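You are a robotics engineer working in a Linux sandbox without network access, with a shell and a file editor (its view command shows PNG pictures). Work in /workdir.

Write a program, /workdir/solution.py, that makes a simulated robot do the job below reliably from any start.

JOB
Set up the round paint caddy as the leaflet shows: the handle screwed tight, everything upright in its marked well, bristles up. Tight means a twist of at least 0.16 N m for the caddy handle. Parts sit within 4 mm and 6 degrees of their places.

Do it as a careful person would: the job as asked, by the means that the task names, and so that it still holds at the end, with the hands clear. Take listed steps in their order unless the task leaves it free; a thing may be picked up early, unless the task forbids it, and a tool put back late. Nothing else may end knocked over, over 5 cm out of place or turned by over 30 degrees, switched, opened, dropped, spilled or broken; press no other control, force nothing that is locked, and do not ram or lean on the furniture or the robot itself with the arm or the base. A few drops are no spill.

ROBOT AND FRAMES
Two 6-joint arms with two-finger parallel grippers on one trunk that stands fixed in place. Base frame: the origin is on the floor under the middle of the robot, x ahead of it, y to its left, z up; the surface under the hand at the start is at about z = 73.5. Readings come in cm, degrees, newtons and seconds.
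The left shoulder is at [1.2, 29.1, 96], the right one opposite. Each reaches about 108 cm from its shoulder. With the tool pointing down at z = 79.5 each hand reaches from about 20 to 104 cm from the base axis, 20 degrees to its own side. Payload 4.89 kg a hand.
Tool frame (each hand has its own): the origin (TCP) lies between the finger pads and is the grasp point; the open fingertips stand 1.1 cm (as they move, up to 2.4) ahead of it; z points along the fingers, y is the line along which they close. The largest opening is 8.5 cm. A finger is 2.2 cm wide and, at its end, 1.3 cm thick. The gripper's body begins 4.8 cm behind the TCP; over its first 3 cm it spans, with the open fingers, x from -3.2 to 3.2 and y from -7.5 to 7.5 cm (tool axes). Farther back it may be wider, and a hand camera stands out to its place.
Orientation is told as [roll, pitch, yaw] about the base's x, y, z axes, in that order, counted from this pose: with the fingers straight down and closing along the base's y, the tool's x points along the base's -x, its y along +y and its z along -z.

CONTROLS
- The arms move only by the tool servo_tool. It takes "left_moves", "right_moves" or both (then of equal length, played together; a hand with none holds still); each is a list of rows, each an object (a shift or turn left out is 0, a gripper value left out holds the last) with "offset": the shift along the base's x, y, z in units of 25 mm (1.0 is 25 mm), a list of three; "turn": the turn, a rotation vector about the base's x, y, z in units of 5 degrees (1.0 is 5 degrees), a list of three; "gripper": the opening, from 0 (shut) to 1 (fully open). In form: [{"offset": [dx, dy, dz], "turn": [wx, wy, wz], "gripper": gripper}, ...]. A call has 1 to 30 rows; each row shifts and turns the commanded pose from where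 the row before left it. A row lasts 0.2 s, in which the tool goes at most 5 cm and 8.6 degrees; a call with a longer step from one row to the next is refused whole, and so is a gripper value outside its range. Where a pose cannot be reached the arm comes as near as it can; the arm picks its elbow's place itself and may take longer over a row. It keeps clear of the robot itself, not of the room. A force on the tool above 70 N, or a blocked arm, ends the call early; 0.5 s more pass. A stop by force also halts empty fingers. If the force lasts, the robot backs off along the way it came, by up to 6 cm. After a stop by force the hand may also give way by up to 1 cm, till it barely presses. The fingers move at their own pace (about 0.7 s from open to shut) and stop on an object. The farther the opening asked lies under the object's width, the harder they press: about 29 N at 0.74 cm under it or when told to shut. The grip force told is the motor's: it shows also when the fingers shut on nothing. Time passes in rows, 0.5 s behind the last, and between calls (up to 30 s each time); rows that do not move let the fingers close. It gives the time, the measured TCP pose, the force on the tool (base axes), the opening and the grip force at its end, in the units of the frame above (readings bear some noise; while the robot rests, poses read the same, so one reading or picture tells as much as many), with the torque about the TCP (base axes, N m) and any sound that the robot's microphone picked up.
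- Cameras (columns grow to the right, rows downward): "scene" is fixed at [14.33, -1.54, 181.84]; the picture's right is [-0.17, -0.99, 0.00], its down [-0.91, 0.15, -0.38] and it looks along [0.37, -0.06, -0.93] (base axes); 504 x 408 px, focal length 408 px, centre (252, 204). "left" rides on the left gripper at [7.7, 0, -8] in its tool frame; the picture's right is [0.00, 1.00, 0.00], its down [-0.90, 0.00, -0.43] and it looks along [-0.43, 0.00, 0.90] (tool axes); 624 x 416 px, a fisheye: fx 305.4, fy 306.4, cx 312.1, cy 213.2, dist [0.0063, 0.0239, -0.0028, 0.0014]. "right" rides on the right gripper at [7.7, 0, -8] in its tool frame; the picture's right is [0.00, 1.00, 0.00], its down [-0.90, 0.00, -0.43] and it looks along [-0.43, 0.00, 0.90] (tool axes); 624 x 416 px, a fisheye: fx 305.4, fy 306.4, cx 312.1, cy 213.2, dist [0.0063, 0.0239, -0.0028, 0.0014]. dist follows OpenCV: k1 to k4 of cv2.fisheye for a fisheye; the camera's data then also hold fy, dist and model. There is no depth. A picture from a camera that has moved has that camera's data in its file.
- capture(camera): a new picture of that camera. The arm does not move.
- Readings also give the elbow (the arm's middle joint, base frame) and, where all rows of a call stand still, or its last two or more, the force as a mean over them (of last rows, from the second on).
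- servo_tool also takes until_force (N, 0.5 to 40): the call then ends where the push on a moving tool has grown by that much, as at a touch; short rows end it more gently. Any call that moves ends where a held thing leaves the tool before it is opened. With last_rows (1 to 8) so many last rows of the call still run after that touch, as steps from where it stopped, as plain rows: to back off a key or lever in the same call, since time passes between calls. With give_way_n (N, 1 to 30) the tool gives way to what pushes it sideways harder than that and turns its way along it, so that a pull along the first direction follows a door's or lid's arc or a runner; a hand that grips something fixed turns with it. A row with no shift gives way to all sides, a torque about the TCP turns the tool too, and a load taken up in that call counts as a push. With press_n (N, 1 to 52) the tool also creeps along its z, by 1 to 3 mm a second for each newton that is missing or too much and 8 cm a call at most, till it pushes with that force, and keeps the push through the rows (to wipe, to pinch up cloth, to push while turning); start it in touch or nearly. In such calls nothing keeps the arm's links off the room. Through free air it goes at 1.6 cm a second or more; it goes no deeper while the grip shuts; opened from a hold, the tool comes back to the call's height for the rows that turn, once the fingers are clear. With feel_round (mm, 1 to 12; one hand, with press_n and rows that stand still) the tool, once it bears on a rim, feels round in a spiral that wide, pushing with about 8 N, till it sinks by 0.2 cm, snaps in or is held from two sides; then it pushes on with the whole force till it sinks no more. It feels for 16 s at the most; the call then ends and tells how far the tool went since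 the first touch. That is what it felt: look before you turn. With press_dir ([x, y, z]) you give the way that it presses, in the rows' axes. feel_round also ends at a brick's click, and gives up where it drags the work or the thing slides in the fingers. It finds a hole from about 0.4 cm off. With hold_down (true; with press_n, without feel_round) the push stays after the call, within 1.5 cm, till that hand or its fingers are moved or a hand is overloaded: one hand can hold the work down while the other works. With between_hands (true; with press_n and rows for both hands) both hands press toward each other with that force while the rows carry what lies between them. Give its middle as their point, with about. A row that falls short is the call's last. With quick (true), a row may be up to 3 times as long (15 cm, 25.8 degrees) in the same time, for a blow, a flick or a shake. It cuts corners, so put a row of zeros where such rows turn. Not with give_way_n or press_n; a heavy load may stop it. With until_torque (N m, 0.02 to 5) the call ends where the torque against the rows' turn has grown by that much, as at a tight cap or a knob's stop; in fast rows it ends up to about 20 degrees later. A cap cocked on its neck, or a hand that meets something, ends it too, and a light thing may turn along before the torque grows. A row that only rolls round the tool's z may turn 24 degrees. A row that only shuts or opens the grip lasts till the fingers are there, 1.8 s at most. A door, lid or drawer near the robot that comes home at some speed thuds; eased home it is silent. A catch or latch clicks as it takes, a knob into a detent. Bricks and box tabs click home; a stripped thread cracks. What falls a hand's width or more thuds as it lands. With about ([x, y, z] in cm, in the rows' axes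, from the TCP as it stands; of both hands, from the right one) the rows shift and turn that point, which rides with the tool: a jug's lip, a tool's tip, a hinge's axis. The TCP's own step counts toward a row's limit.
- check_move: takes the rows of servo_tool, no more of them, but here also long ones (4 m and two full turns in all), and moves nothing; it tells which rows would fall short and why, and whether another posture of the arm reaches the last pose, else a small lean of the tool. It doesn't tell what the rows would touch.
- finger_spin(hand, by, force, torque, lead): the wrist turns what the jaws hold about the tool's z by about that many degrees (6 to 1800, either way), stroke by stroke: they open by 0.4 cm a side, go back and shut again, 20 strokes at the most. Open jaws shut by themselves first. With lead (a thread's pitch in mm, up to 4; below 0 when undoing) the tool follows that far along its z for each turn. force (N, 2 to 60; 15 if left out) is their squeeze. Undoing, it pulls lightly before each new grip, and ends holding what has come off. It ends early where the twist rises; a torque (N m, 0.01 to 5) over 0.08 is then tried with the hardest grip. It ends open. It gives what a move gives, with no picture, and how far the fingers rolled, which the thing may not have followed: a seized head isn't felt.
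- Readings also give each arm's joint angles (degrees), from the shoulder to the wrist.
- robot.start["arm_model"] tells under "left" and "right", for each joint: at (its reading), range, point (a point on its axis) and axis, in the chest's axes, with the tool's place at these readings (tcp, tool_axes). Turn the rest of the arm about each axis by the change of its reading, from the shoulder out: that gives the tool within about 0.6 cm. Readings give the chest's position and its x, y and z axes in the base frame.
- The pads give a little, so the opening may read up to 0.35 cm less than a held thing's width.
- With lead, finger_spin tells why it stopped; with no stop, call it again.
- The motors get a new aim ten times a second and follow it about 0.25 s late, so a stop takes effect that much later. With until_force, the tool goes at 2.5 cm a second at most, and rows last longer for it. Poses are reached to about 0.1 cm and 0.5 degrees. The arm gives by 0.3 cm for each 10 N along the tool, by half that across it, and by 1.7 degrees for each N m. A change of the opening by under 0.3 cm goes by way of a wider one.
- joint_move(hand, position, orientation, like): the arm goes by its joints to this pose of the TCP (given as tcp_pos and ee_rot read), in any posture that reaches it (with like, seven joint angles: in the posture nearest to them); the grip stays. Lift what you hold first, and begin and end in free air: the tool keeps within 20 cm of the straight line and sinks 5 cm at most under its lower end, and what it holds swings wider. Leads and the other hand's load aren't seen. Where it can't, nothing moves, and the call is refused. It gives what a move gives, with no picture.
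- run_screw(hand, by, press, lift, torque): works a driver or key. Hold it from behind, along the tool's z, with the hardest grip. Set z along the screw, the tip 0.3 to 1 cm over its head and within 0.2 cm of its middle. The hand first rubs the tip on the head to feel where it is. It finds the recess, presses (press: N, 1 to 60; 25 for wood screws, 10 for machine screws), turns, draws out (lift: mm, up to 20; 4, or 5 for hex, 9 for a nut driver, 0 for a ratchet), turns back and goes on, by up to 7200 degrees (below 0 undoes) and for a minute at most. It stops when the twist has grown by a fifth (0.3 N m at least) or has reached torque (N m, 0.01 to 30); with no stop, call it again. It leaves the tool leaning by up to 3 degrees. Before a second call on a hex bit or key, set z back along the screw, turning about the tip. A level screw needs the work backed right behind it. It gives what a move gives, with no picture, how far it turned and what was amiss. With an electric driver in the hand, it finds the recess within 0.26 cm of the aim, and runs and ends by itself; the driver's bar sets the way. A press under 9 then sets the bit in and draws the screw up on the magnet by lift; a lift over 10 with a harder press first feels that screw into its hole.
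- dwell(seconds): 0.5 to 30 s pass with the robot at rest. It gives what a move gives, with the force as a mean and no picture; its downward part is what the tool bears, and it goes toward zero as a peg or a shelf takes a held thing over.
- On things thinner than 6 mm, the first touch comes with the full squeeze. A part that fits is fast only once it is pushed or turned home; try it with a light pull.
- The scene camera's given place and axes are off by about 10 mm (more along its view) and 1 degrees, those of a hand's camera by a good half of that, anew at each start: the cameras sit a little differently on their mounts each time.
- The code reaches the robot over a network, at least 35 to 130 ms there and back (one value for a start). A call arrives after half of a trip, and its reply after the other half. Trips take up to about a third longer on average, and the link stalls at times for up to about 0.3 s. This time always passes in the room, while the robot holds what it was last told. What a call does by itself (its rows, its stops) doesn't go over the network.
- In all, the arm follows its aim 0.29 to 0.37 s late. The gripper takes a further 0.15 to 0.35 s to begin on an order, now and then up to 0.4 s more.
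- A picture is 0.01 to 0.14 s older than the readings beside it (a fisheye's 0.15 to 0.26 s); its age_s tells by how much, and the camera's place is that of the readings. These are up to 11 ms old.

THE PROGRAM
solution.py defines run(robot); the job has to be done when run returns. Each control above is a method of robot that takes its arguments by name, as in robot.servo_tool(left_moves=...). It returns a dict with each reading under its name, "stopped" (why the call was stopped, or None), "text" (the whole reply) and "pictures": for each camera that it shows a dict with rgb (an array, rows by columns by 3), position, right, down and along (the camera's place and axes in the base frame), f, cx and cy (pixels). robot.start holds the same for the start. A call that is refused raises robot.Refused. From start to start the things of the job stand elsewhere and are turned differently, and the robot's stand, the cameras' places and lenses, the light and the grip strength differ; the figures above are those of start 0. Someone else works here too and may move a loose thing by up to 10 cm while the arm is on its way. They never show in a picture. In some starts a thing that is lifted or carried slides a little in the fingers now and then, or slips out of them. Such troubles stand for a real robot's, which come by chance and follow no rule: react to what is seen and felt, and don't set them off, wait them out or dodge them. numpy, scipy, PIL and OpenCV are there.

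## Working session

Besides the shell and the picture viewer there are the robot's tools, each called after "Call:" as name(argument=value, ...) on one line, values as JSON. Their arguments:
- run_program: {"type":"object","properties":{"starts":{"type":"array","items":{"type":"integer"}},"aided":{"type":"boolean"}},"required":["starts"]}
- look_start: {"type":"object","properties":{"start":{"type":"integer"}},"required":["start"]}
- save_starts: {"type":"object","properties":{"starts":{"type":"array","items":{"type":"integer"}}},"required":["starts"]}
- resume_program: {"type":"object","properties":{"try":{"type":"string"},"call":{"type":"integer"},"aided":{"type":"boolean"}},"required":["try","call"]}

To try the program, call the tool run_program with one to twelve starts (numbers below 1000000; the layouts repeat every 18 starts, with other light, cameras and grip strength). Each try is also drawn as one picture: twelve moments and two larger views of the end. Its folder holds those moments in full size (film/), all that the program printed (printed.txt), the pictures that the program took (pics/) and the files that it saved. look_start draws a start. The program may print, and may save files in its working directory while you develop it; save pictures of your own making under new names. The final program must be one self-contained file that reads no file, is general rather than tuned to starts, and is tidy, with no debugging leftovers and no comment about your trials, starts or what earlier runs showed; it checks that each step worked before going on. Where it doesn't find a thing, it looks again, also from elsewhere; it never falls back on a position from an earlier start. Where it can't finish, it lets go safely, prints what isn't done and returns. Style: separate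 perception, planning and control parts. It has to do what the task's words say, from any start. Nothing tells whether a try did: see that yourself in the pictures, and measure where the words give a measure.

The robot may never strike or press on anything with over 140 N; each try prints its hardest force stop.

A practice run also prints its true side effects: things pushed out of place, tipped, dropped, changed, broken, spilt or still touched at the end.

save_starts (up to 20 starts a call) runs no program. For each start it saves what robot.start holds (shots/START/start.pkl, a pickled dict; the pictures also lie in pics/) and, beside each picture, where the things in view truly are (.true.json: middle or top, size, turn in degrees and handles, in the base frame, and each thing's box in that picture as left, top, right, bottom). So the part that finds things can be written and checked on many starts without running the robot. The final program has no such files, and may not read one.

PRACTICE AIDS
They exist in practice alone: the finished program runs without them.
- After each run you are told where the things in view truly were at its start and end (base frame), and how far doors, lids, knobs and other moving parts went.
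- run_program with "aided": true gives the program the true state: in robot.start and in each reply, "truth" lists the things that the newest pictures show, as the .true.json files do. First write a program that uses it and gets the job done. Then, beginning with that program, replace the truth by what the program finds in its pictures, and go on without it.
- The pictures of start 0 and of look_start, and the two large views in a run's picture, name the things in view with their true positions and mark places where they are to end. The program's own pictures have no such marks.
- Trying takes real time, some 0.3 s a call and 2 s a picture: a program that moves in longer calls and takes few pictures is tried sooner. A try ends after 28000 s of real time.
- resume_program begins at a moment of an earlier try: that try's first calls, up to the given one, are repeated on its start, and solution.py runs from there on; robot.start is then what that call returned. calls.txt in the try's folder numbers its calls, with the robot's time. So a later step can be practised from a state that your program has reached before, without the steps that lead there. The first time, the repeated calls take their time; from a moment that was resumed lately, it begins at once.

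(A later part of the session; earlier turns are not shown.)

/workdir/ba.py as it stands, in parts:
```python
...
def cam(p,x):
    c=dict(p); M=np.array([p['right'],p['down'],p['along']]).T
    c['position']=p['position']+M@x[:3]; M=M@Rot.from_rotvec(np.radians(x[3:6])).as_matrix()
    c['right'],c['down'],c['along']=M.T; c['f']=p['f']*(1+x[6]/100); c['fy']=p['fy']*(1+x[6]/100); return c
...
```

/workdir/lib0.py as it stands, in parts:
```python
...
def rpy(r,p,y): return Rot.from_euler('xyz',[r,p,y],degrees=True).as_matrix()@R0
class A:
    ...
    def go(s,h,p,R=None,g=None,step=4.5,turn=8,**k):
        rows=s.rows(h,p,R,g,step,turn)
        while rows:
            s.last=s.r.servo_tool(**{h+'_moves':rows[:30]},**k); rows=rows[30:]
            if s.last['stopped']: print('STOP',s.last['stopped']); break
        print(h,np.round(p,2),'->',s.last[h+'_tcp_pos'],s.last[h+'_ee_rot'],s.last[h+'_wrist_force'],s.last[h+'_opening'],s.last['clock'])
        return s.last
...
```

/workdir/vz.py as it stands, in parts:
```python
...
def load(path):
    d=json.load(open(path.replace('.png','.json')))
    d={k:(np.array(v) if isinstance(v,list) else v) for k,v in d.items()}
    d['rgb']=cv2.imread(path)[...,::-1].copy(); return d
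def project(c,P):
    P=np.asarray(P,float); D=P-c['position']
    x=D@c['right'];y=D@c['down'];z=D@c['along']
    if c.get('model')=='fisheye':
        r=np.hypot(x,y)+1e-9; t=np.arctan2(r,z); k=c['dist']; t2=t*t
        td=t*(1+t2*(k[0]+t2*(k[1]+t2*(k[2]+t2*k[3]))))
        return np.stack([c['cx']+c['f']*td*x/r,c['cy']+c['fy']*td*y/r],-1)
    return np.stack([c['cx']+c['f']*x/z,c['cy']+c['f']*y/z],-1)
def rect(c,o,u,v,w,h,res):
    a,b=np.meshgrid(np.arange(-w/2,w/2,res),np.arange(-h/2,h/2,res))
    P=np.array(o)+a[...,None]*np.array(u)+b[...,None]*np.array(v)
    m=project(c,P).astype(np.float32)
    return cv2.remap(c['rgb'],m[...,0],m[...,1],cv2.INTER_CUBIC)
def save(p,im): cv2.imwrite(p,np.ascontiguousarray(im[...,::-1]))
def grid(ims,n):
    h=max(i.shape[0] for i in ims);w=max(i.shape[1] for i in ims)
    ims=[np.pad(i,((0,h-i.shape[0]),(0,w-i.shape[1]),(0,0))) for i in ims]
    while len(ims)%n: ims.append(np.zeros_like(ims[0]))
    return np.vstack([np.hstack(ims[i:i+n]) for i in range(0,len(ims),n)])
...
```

```bash
cd /workdir; cat runs/005*/log.txt | grep -v '^right_\|^chest'
```

```text
right [ 50 -45 108] -> [50.12, -44.84, 108.1] [0.2, -0.2, 0.0] [-0.8, 0.6, -1.0] 8.52 2.0
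left [65 20 98] -> [64.97, 19.91, 98.06] [0.1, 0.0, 0.0] [-0.4, 0.7, -0.5] 8.49 3.5
## zero
[0.0, 0.0, 0.0, 0.0, 0.0, 0.0] 6.1
[0.0, 0.0, 0.0, 0.0, 0.0, 0.0] 7.0
[0.0, 0.0, 0.0, 0.0, 0.0, 0.0] 8.0
[-0.01, 0.0, 0.0, 0.0, 0.0, 0.0] 9.0
## x+.03
[0.06, 0.07, 0.0, 0.0, 0.0, 0.0] 9.9
[-0.03, 0.0, 0.0, 0.0, 0.0, 0.0] 10.9
[-0.02, 0.0, -0.09, 0.0, 0.0, 0.0] 11.8
[0.04, 0.08, -0.02, 0.0, 0.0, 0.0] 12.8
[-0.03, 0.0, 0.0, 0.0, 0.0, 0.0] 13.8
[-0.03, 0.0, 0.0, 0.0, 0.0, 0.0] 14.7
## x-.03
[0.03, -0.02, 0.1, 0.0, 0.0, 0.0] 15.7
[0.03, 0.0, 0.02, 0.0, 0.0, 0.0] 16.6
[0.03, 0.0, 0.0, 0.0, 0.0, 0.0] 17.6
[-0.04, -0.07, -0.09, 0.0, 0.0, 0.0] 18.5
[0.04, 0.01, 0.0, 0.0, 0.0, 0.0] 19.5
[-0.02, -0.05, 0.0, 0.0, 0.0, 0.0] 20.4
## x+.1
[0.02, 0.13, 0.07, 0.0, 0.0, 0.0] 21.4
[-0.04, 0.06, 0.0, 0.0, 0.0, 0.0] 22.4
[-0.02, -0.08, -0.01, 0.0, 0.0, 0.0] 23.3
[-0.05, 0.06, 0.02, 0.0, 0.0, 0.0] 24.3
## y-.1
[0.08, 0.01, 0.0, 0.0, 0.0, 0.0] 25.2
[-0.02, -0.01, -0.01, 0.0, 0.0, 0.0] 26.2
[0.0, -0.05, -0.01, 0.0, 0.0, 0.0] 27.1
[0.0, -0.01, 0.02, 0.0, 0.0, 0.0] 28.1
## z-1
[0.07, 0.07, -0.05, 0.0, 0.0, 0.0] 29.1
[-0.06, -0.08, -0.04, 0.0, 0.0, 0.0] 30.0
[-0.03, -0.01, 0.1, 0.0, 0.0, 0.0] 31.0
[-0.07, -0.04, -0.07, 0.0, 0.0, 0.0] 31.9
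[-0.02, -0.01, 0.0, 0.0, 0.0, 0.0] 32.9
## z+1 5rows
[0.09, 0.02, 0.01, 0.0, 0.0, 0.0] 34.6
[0.0, 0.01, 0.0, 0.0, 0.0, 0.0] 36.4
[0.1, 0.09, -0.07, 0.0, 0.0, 0.0] 38.2
[-0.15, -0.03, 0.08, 0.0, 0.0, 0.0] 39.9
[0.03, -0.04, -0.03, 0.0, 0.0, 0.0] 41.7
## z-1 uf
[0.02, 0.01, -0.01, 0.0, 0.0, 0.0] 43.0
[0.0, -0.04, 0.1, 0.0, 0.0, 0.0] 44.4
[0.05, -0.05, 0.01, 0.0, 0.0, 0.0] 45.7
[-0.03, 0.05, -0.06, 0.0, 0.0, 0.0] 47.1
[0.0, 0.11, 0.08, 0.0, 0.0, 0.0] 48.5
## z+5
[0.01, 0.0, -0.02, 0.0, 0.0, 0.0] 49.8
## z-5
[-0.1, -0.12, -0.07, 0.0, 0.0, 0.0] 51.2
## z+5
[0.14, 0.14, 0.14, 0.0, 0.0, 0.0] 52.5
## z-5
[0.02, -0.04, -0.04, 0.0, 0.0, 0.0] 53.9
## pitch .3
[0.01, 0.01, 0.02, 0.0, -0.3, 0.0] 54.8
[0.01, 0.0, 0.01, 0.0, 0.4, 0.0] 55.8
[-0.09, -0.07, -0.11, 0.0, -0.3, 0.0] 56.8
[0.01, -0.01, 0.02, 0.0, 0.2, 0.0] 57.7
## forces
[-0.3, -0.5, -0.5] [0.02, 0.02, 0.01]
[1.4, 0.4, 0.6] [0.01, 0.02, -0.01]
[0.4, 0.2, -0.9] [-0.02, 0.0, -0.01]
[-1.4, -0.4, 0.0] [0.02, -0.04, 0.01]
[-0.5, -0.3, 0.1] [0.02, 0.0, 0.0]
[0.7, 0.5, -0.2] [0.04, 0.0, 0.0]
clock: 64.3
left_tcp_pos: [65.41, 19.61, 93.08]
left_ee_rot: [0.1, 1.2, 0.0]
left_wrist_force: [0.7, 0.5, -0.2]
left_mean force: [-0.12, 0.21, 0.01]
left_ft_torque: [0.04, 0.0, 0.0]
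left_opening: 8.49
left_grasp_force: 0.2
left_joint angles: [8.4, 24.1, 0.0, 92.0, 115.0, 89.9, 8.4]
left_elbow: [23.11, 38.64, 134.95]
```

```bash
cd /workdir
cat lib0.py > solution.py; cat >> solution.py <<'E'
import sys
def look(cam,pitch,yaw,roll=0):
    R=Rot.from_euler('z',yaw,degrees=True).as_matrix()@rpy(roll,pitch,0)
    return np.array(cam,float)-R@np.array([7.7,0,-8]),R
def run(robot):
    out=sys.stdout; sys.stdout=open('log.txt','w')
    a=A(robot); log=[]
    def snap(h,tag):
        a.last=robot.dwell(seconds=0.5)
        p=dict(robot.capture(camera=h)['pictures'][h]); p['hand']=h; p['tag']=tag; log.append(p)
    a.go('right',[50,-45,108])
    h='left'
    a.go(h,[42,33,100])
    for y in (25.9,34,40.9,48.8):
        a.go(h,*look([31,y,80],-60,0)); snap(h,y)
    a.go(h,[42,40,100],rpy(0,0,0))
    a.go(h,*look([62,2,97],-35,55)); snap(h,'leaf')
    a.go(h,*look([70,2,97],-35,65)); snap(h,'leaf')
    a.go(h,[50,45,108],rpy(0,0,0))
    h='right'
    a.go(h,[42,-30,100])
    for x,y in ((32,-30.7),(38,-14.2),(36,-39)):
        a.go(h,*look([x,y,80],-60,0)); snap(h,y)
    a.go(h,[42,-30,100],rpy(0,0,0))
    for c,p in (([64,-20,96],-30),([73,-20,104],0),([60,-20,110],-10),([77,-21,92],22)):
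        a.go(h,*look(c,p,0)); snap(h,'sill')
    pickle.dump({'pics':log},open('log.pkl','wb'))
    sys.stdout.close(); sys.stdout=out
E
```

```text
(no output)
```

Call:
run_program(starts=[10], aided=true)

```text
start 10: the program ran to its end; ended at 49 s after 45 calls; force stops 1, the hardest at 70 N; side effects: none; picture: runs/006_start10/film.png
truly, at the start (base frame, cm): round paint caddy middle [65.6, 4.5, 76.3], turned 6.0 degrees; sealed base coat jar middle [49.2, -30.7, 77.2], turned 92.0 degrees; sealed silver glitter bottle middle [53.7, 48.8, 79.3], turned 103.0 degrees; sealed gold glitter bottle middle [56.4, -35.1, 79.3], turned 6.0 degrees; sealed silver metallic bottle middle [61.4, -24.8, 78.6], turned 109.0 degrees; sealed gold metallic bottle middle [49.2, 25.9, 78.6], turned 180.0 degrees; sealed pearl metallic bottle middle [56.2, 38.4, 78.6], turned -172.0 degrees; sealed flake pot middle [48.8, 40.9, 76.8], turned 155.0 degrees; blue mixing beaker middle [62.2, 31.7, 76.3], turned -102.0 degrees; fine detail brush middle [82.2, -20.1, 75.1], turned 4.0 degrees; narrow chip brush middle [77.7, -20.5, 75.1], turned 4.0 degrees; wide chip brush middle [70.9, -21.0, 75.1], turned 4.0 degrees; caddy handle middle [56.6, -14.2, 79.1], turned 54.0 degrees; leaflet middle [79.2, 42.3, 86.8], turned -90.0 degrees; little moon picture middle [74.5, -46.5, 79.8], turned -90.0 degrees; brass knob middle [60.0, -44.5, 74.4], turned 90.0 degrees
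truly, at the end (base frame, cm): round paint caddy middle [65.6, 4.5, 76.3], turned 6.0 degrees; sealed base coat jar middle [49.2, -30.7, 77.2], turned 92.0 degrees; sealed silver glitter bottle middle [53.7, 48.8, 79.3], turned 103.0 degrees; sealed gold glitter bottle middle [56.4, -35.1, 79.3], turned 6.0 degrees; sealed silver metallic bottle middle [61.4, -24.8, 78.6], turned 109.0 degrees; sealed gold metallic bottle middle [49.2, 25.9, 78.6], turned 180.0 degrees; sealed pearl metallic bottle middle [56.2, 38.4, 78.6], turned -172.0 degrees; sealed flake pot middle [48.8, 40.9, 76.8], turned 155.0 degrees; blue mixing beaker middle [62.2, 31.7, 76.3], turned -102.0 degrees; fine detail brush middle [82.2, -20.1, 75.1], turned 4.0 degrees; narrow chip brush middle [77.7, -20.5, 75.1], turned 4.0 degrees; wide chip brush middle [70.9, -21.0, 75.1], turned 4.0 degrees; caddy handle middle [56.6, -14.2, 79.1], turned 54.0 degrees; brush rest middle [75.6, -19.6, 74.3], turned -86.0 degrees; little moon picture middle [74.5, -46.5, 79.8], turned -90.0 degrees; picture holder middle [74.5, -46.5, 75.0], turned -90.0 degrees
```

```bash
cd /workdir; cat > t.py <<'E'
from ba import *
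poses,X,G,S,z=pickle.load(open('ba.pkl','rb'))
d=pickle.load(open('runs/006_start10/log.pkl','rb'))
C=[cam(p,X[1,int(p['hand']=='right')]) for p in d['pics']]
def side(c,xy):
    o=np.array([*xy,79.5]); n=o-c['position']; n[2]=0; n/=np.linalg.norm(n); u=np.array([n[1],-n[0],0])
    im=rect(c,o,u,[0,0,-1],7,14,0.025).copy()
    for k in range(0,13):
        y=int((79.5+7-73.5-k)/0.025); cv2.line(im,(0,y),(12,y),(255,255,0),1); cv2.putText(im,str(k),(14,y+4),0,0.4,(255,255,0),1)
    for k in range(-3,4):
        x=int((3.5+k)/0.025); cv2.line(im,(x,0),(x,15),(255,255,0),1)
    return im
save('v/a.png',np.hstack([side(C[0],(49.2,25.9)),side(C[1],(62.2,31.7)),side(C[2],(48.8,40.9)),side(C[3],(53.7,48.8)),side(C[6],(49.2,-30.7)),side(C[7],(56.6,-14.2))]))
for c in C[9:12]:
    ang=np.arange(10,90,0.05)
    dd=np.c_[np.sin(np.radians(ang)),0*ang,-np.cos(np.radians(ang))]
    uv=project(c,c['position']+dd*30); g=ndi.map_coordinates(c['rgb'].astype(float).mean(2),[uv[:,1],uv[:,0]],order=1)
    e=ndi.gaussian_filter1d(g,4,order=1)*20
    k=[i for i in range(1,len(e)-1) if abs(e[i])>20 and abs(e[i])>=abs(e[i-1]) and abs(e[i])>abs(e[i+1])]
    print(c['position'],[(round(float(ang[i]),1),int(e[i])) for i in k])
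save('v/b.png',grid([C[i]['rgb'][::-1,::-1] for i in (4,5,9,10,11,12)],3))
E
python3 t.py
```

```text
[ 64.362 -20.193  95.16 ] [(15.9, 391), (21.0, -119), (29.0, -45), (29.8, -43), (31.2, 60), (32.2, 191), (35.9, -136), (38.2, -31), (41.3, 91), (42.4, -178), (43.3, 24), (63.0, 76), (69.6, 100), (75.6, -38), (78.0, -75), (78.7, 41), (79.8, 33), (82.2, -38), (83.3, -24), (84.0, 90)]
[ 72.781 -20.389 103.266] [(12.0, -120), (16.2, -21), (16.6, -23), (18.0, 80), (19.3, -149), (32.1, 91), (36.1, 74), (36.9, 72), (57.5, -55), (59.0, -28), (59.7, 46), (60.9, 28), (63.1, -257)]
[ 60.015 -20.263 109.232] [(12.0, -104), (12.5, 43), (14.9, -38), (16.3, 216), (19.4, -120), (24.6, -54), (26.3, 227), (28.9, -136), (31.0, -40), (31.6, -33), (32.6, 134), (33.5, -164), (40.8, 24), (45.0, 76), (48.3, 105), (60.3, -64), (61.6, 32), (62.2, 44), (64.5, 58), (72.4, 95), (72.9, -455)]
```

View /workdir/v/a.png

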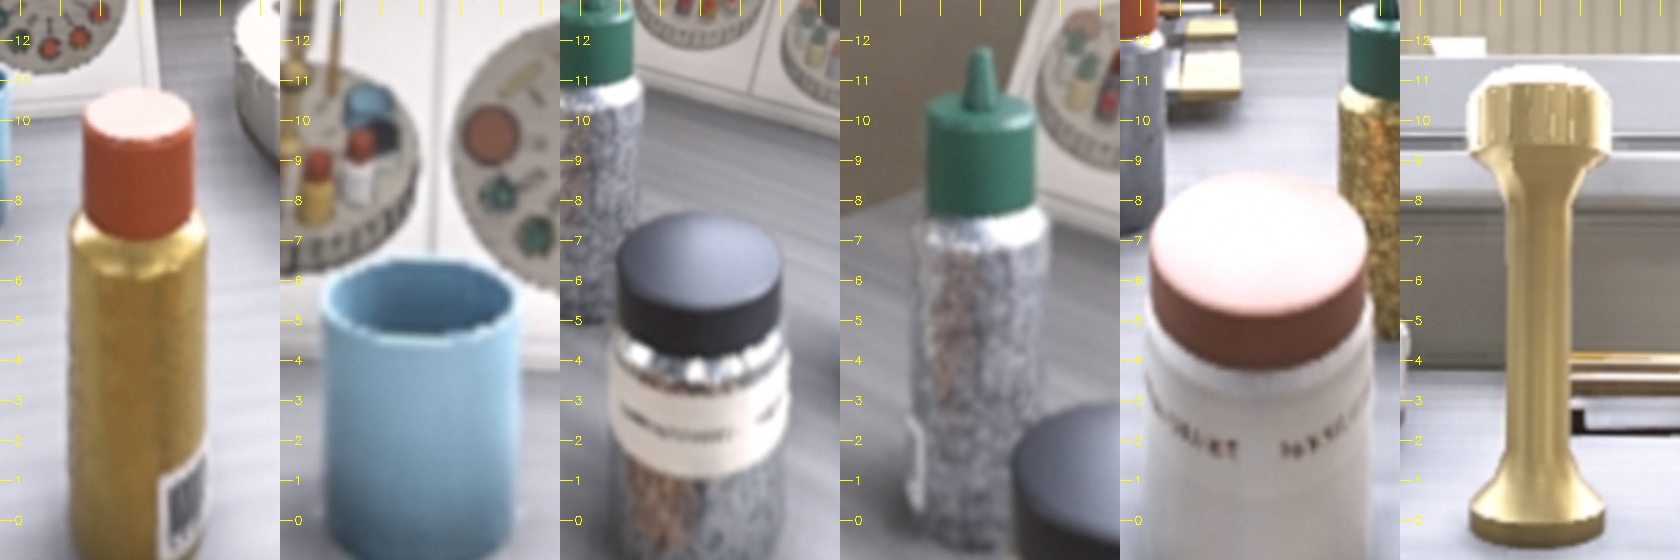

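View /workdir/v/b.png

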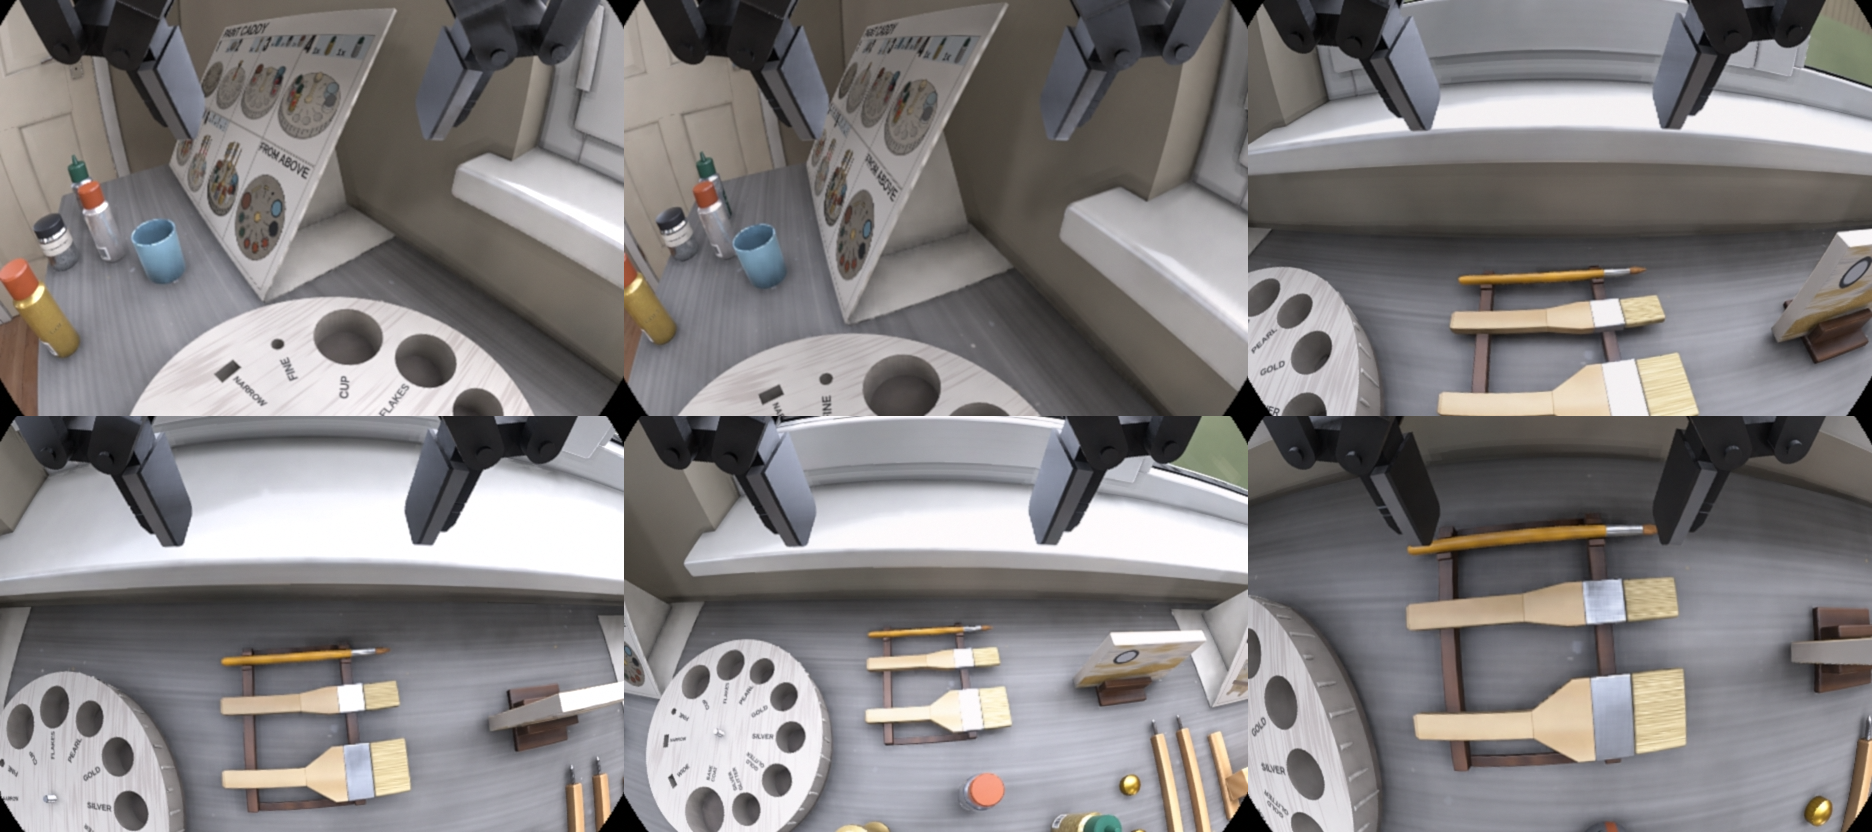

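```bash
cd /workdir; grep -B1 -A2 STOP runs/006_start10/log.txt; head -9 runs/006_start10/log.txt; cat > t.py <<'E'
from ba import *
poses,X,G,S,z=pickle.load(open('ba.pkl','rb'))
d=pickle.load(open('runs/006_start10/log.pkl','rb'))
C=[cam(p,X[1,int(p['hand']=='right')]) for p in d['pics']]
a=np.radians(4);u=np.array([np.sin(a),-np.cos(a),0]);v=np.array([-np.cos(a),-np.sin(a),0])
im=rect(C[12],[77.7,-20.5,75.5],u,v,20,22,0.025).copy()
for k in range(-10,11):
    x=int((10+k)/0.025); cv2.line(im,(x,0),(x,12),(255,255,0),1); cv2.putText(im,str(k),(x-5,25),0,0.4,(255,255,0),1)
    y=int((11+k)/0.025); cv2.line(im,(0,y),(12,y),(255,255,0),1); cv2.putText(im,str(k),(14,y+4),0,0.4,(255,255,0),1)
d2=pickle.load(open('runs/004_start10/log.pkl','rb'))
L=[cam(p,X[1,int(p['hand']=='right')]) for p in d2['pics'] if p['tag']=='survey']
i2=rect(L[0],[66,45,73.5],[0,-1,0],[-1,0,0],60,55,0.125); i3=rect(L[4],[66,-30,73.5],[0,-1,0],[-1,0,0],60,55,0.125)
i4=rect(C[5],[80,21.3,87],[1,0,0],[0,0,-1],30,33,0.075)
save('v/a.png',np.hstack([im,np.vstack([i2,i3]),np.vstack([i4,rect(C[4],[80,21.3,87],[1,0,0],[0,0,-1],30,33,0.075)])]))
E
python3 t.py
```

```text
right [ 68.97 -20.   103.46] -> [68.98, -19.97, 103.45] [-0.1, -10.0, 0.1] [-0.1, -0.2, 0.1] 8.52 44.9
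STOP stopped in row 6 (right hand): the force on the tool passed its limit at 70 N (the readings are from after the stop); the commanded pose is now the measured one
right [ 81.14 -21.    81.7 ] -> [80.15, -21.03, 83.37] [0.0, 19.7, 0.0] [0.2, 0.5, 1.0] 8.52 48.2
right [ 50 -45 108] -> [49.96, -45.06, 108.03] [0.2, -0.1, 0.0] [-0.2, -0.3, -0.3] 8.52 1.8
left [ 42  33 100] -> [41.95, 33.01, 100.05] [-0.2, -0.2, 0.0] [0.2, 0.4, 0.4] 8.52 4.0
left [41.78 25.9  82.67] -> [41.91, 28.92, 90.21] [0.0, -33.8, 0.2] [-0.2, -0.4, 0.6] 8.52 5.8
left [41.78 34.   82.67] -> [41.89, 28.91, 90.19] [0.0, -33.8, 0.2] [-0.5, 0.4, 0.3] 8.52 7.9
left [41.78 40.9  82.67] -> [41.89, 28.91, 90.19] [0.0, -33.8, 0.2] [0.6, 0.4, 0.0] 8.52 10.1
left [41.78 48.8  82.67] -> [41.89, 28.91, 90.19] [0.0, -33.8, 0.2] [-0.3, -0.3, -0.1] 8.52 12.3
left [ 42  40 100] -> [41.98, 39.87, 99.92] [-0.2, -0.4, 0.0] [-0.4, 0.1, -0.3] 8.52 15.2
left [68.25 10.93 94.86] -> [68.25, 10.93, 94.79] [0.2, -34.9, 55.0] [1.0, 0.4, -0.1] 8.52 17.8
left [74.6  11.88 94.86] -> [74.59, 11.93, 95.01] [0.2, -34.8, 64.9] [0.5, 0.3, 0.5] 8.52 20.1
```

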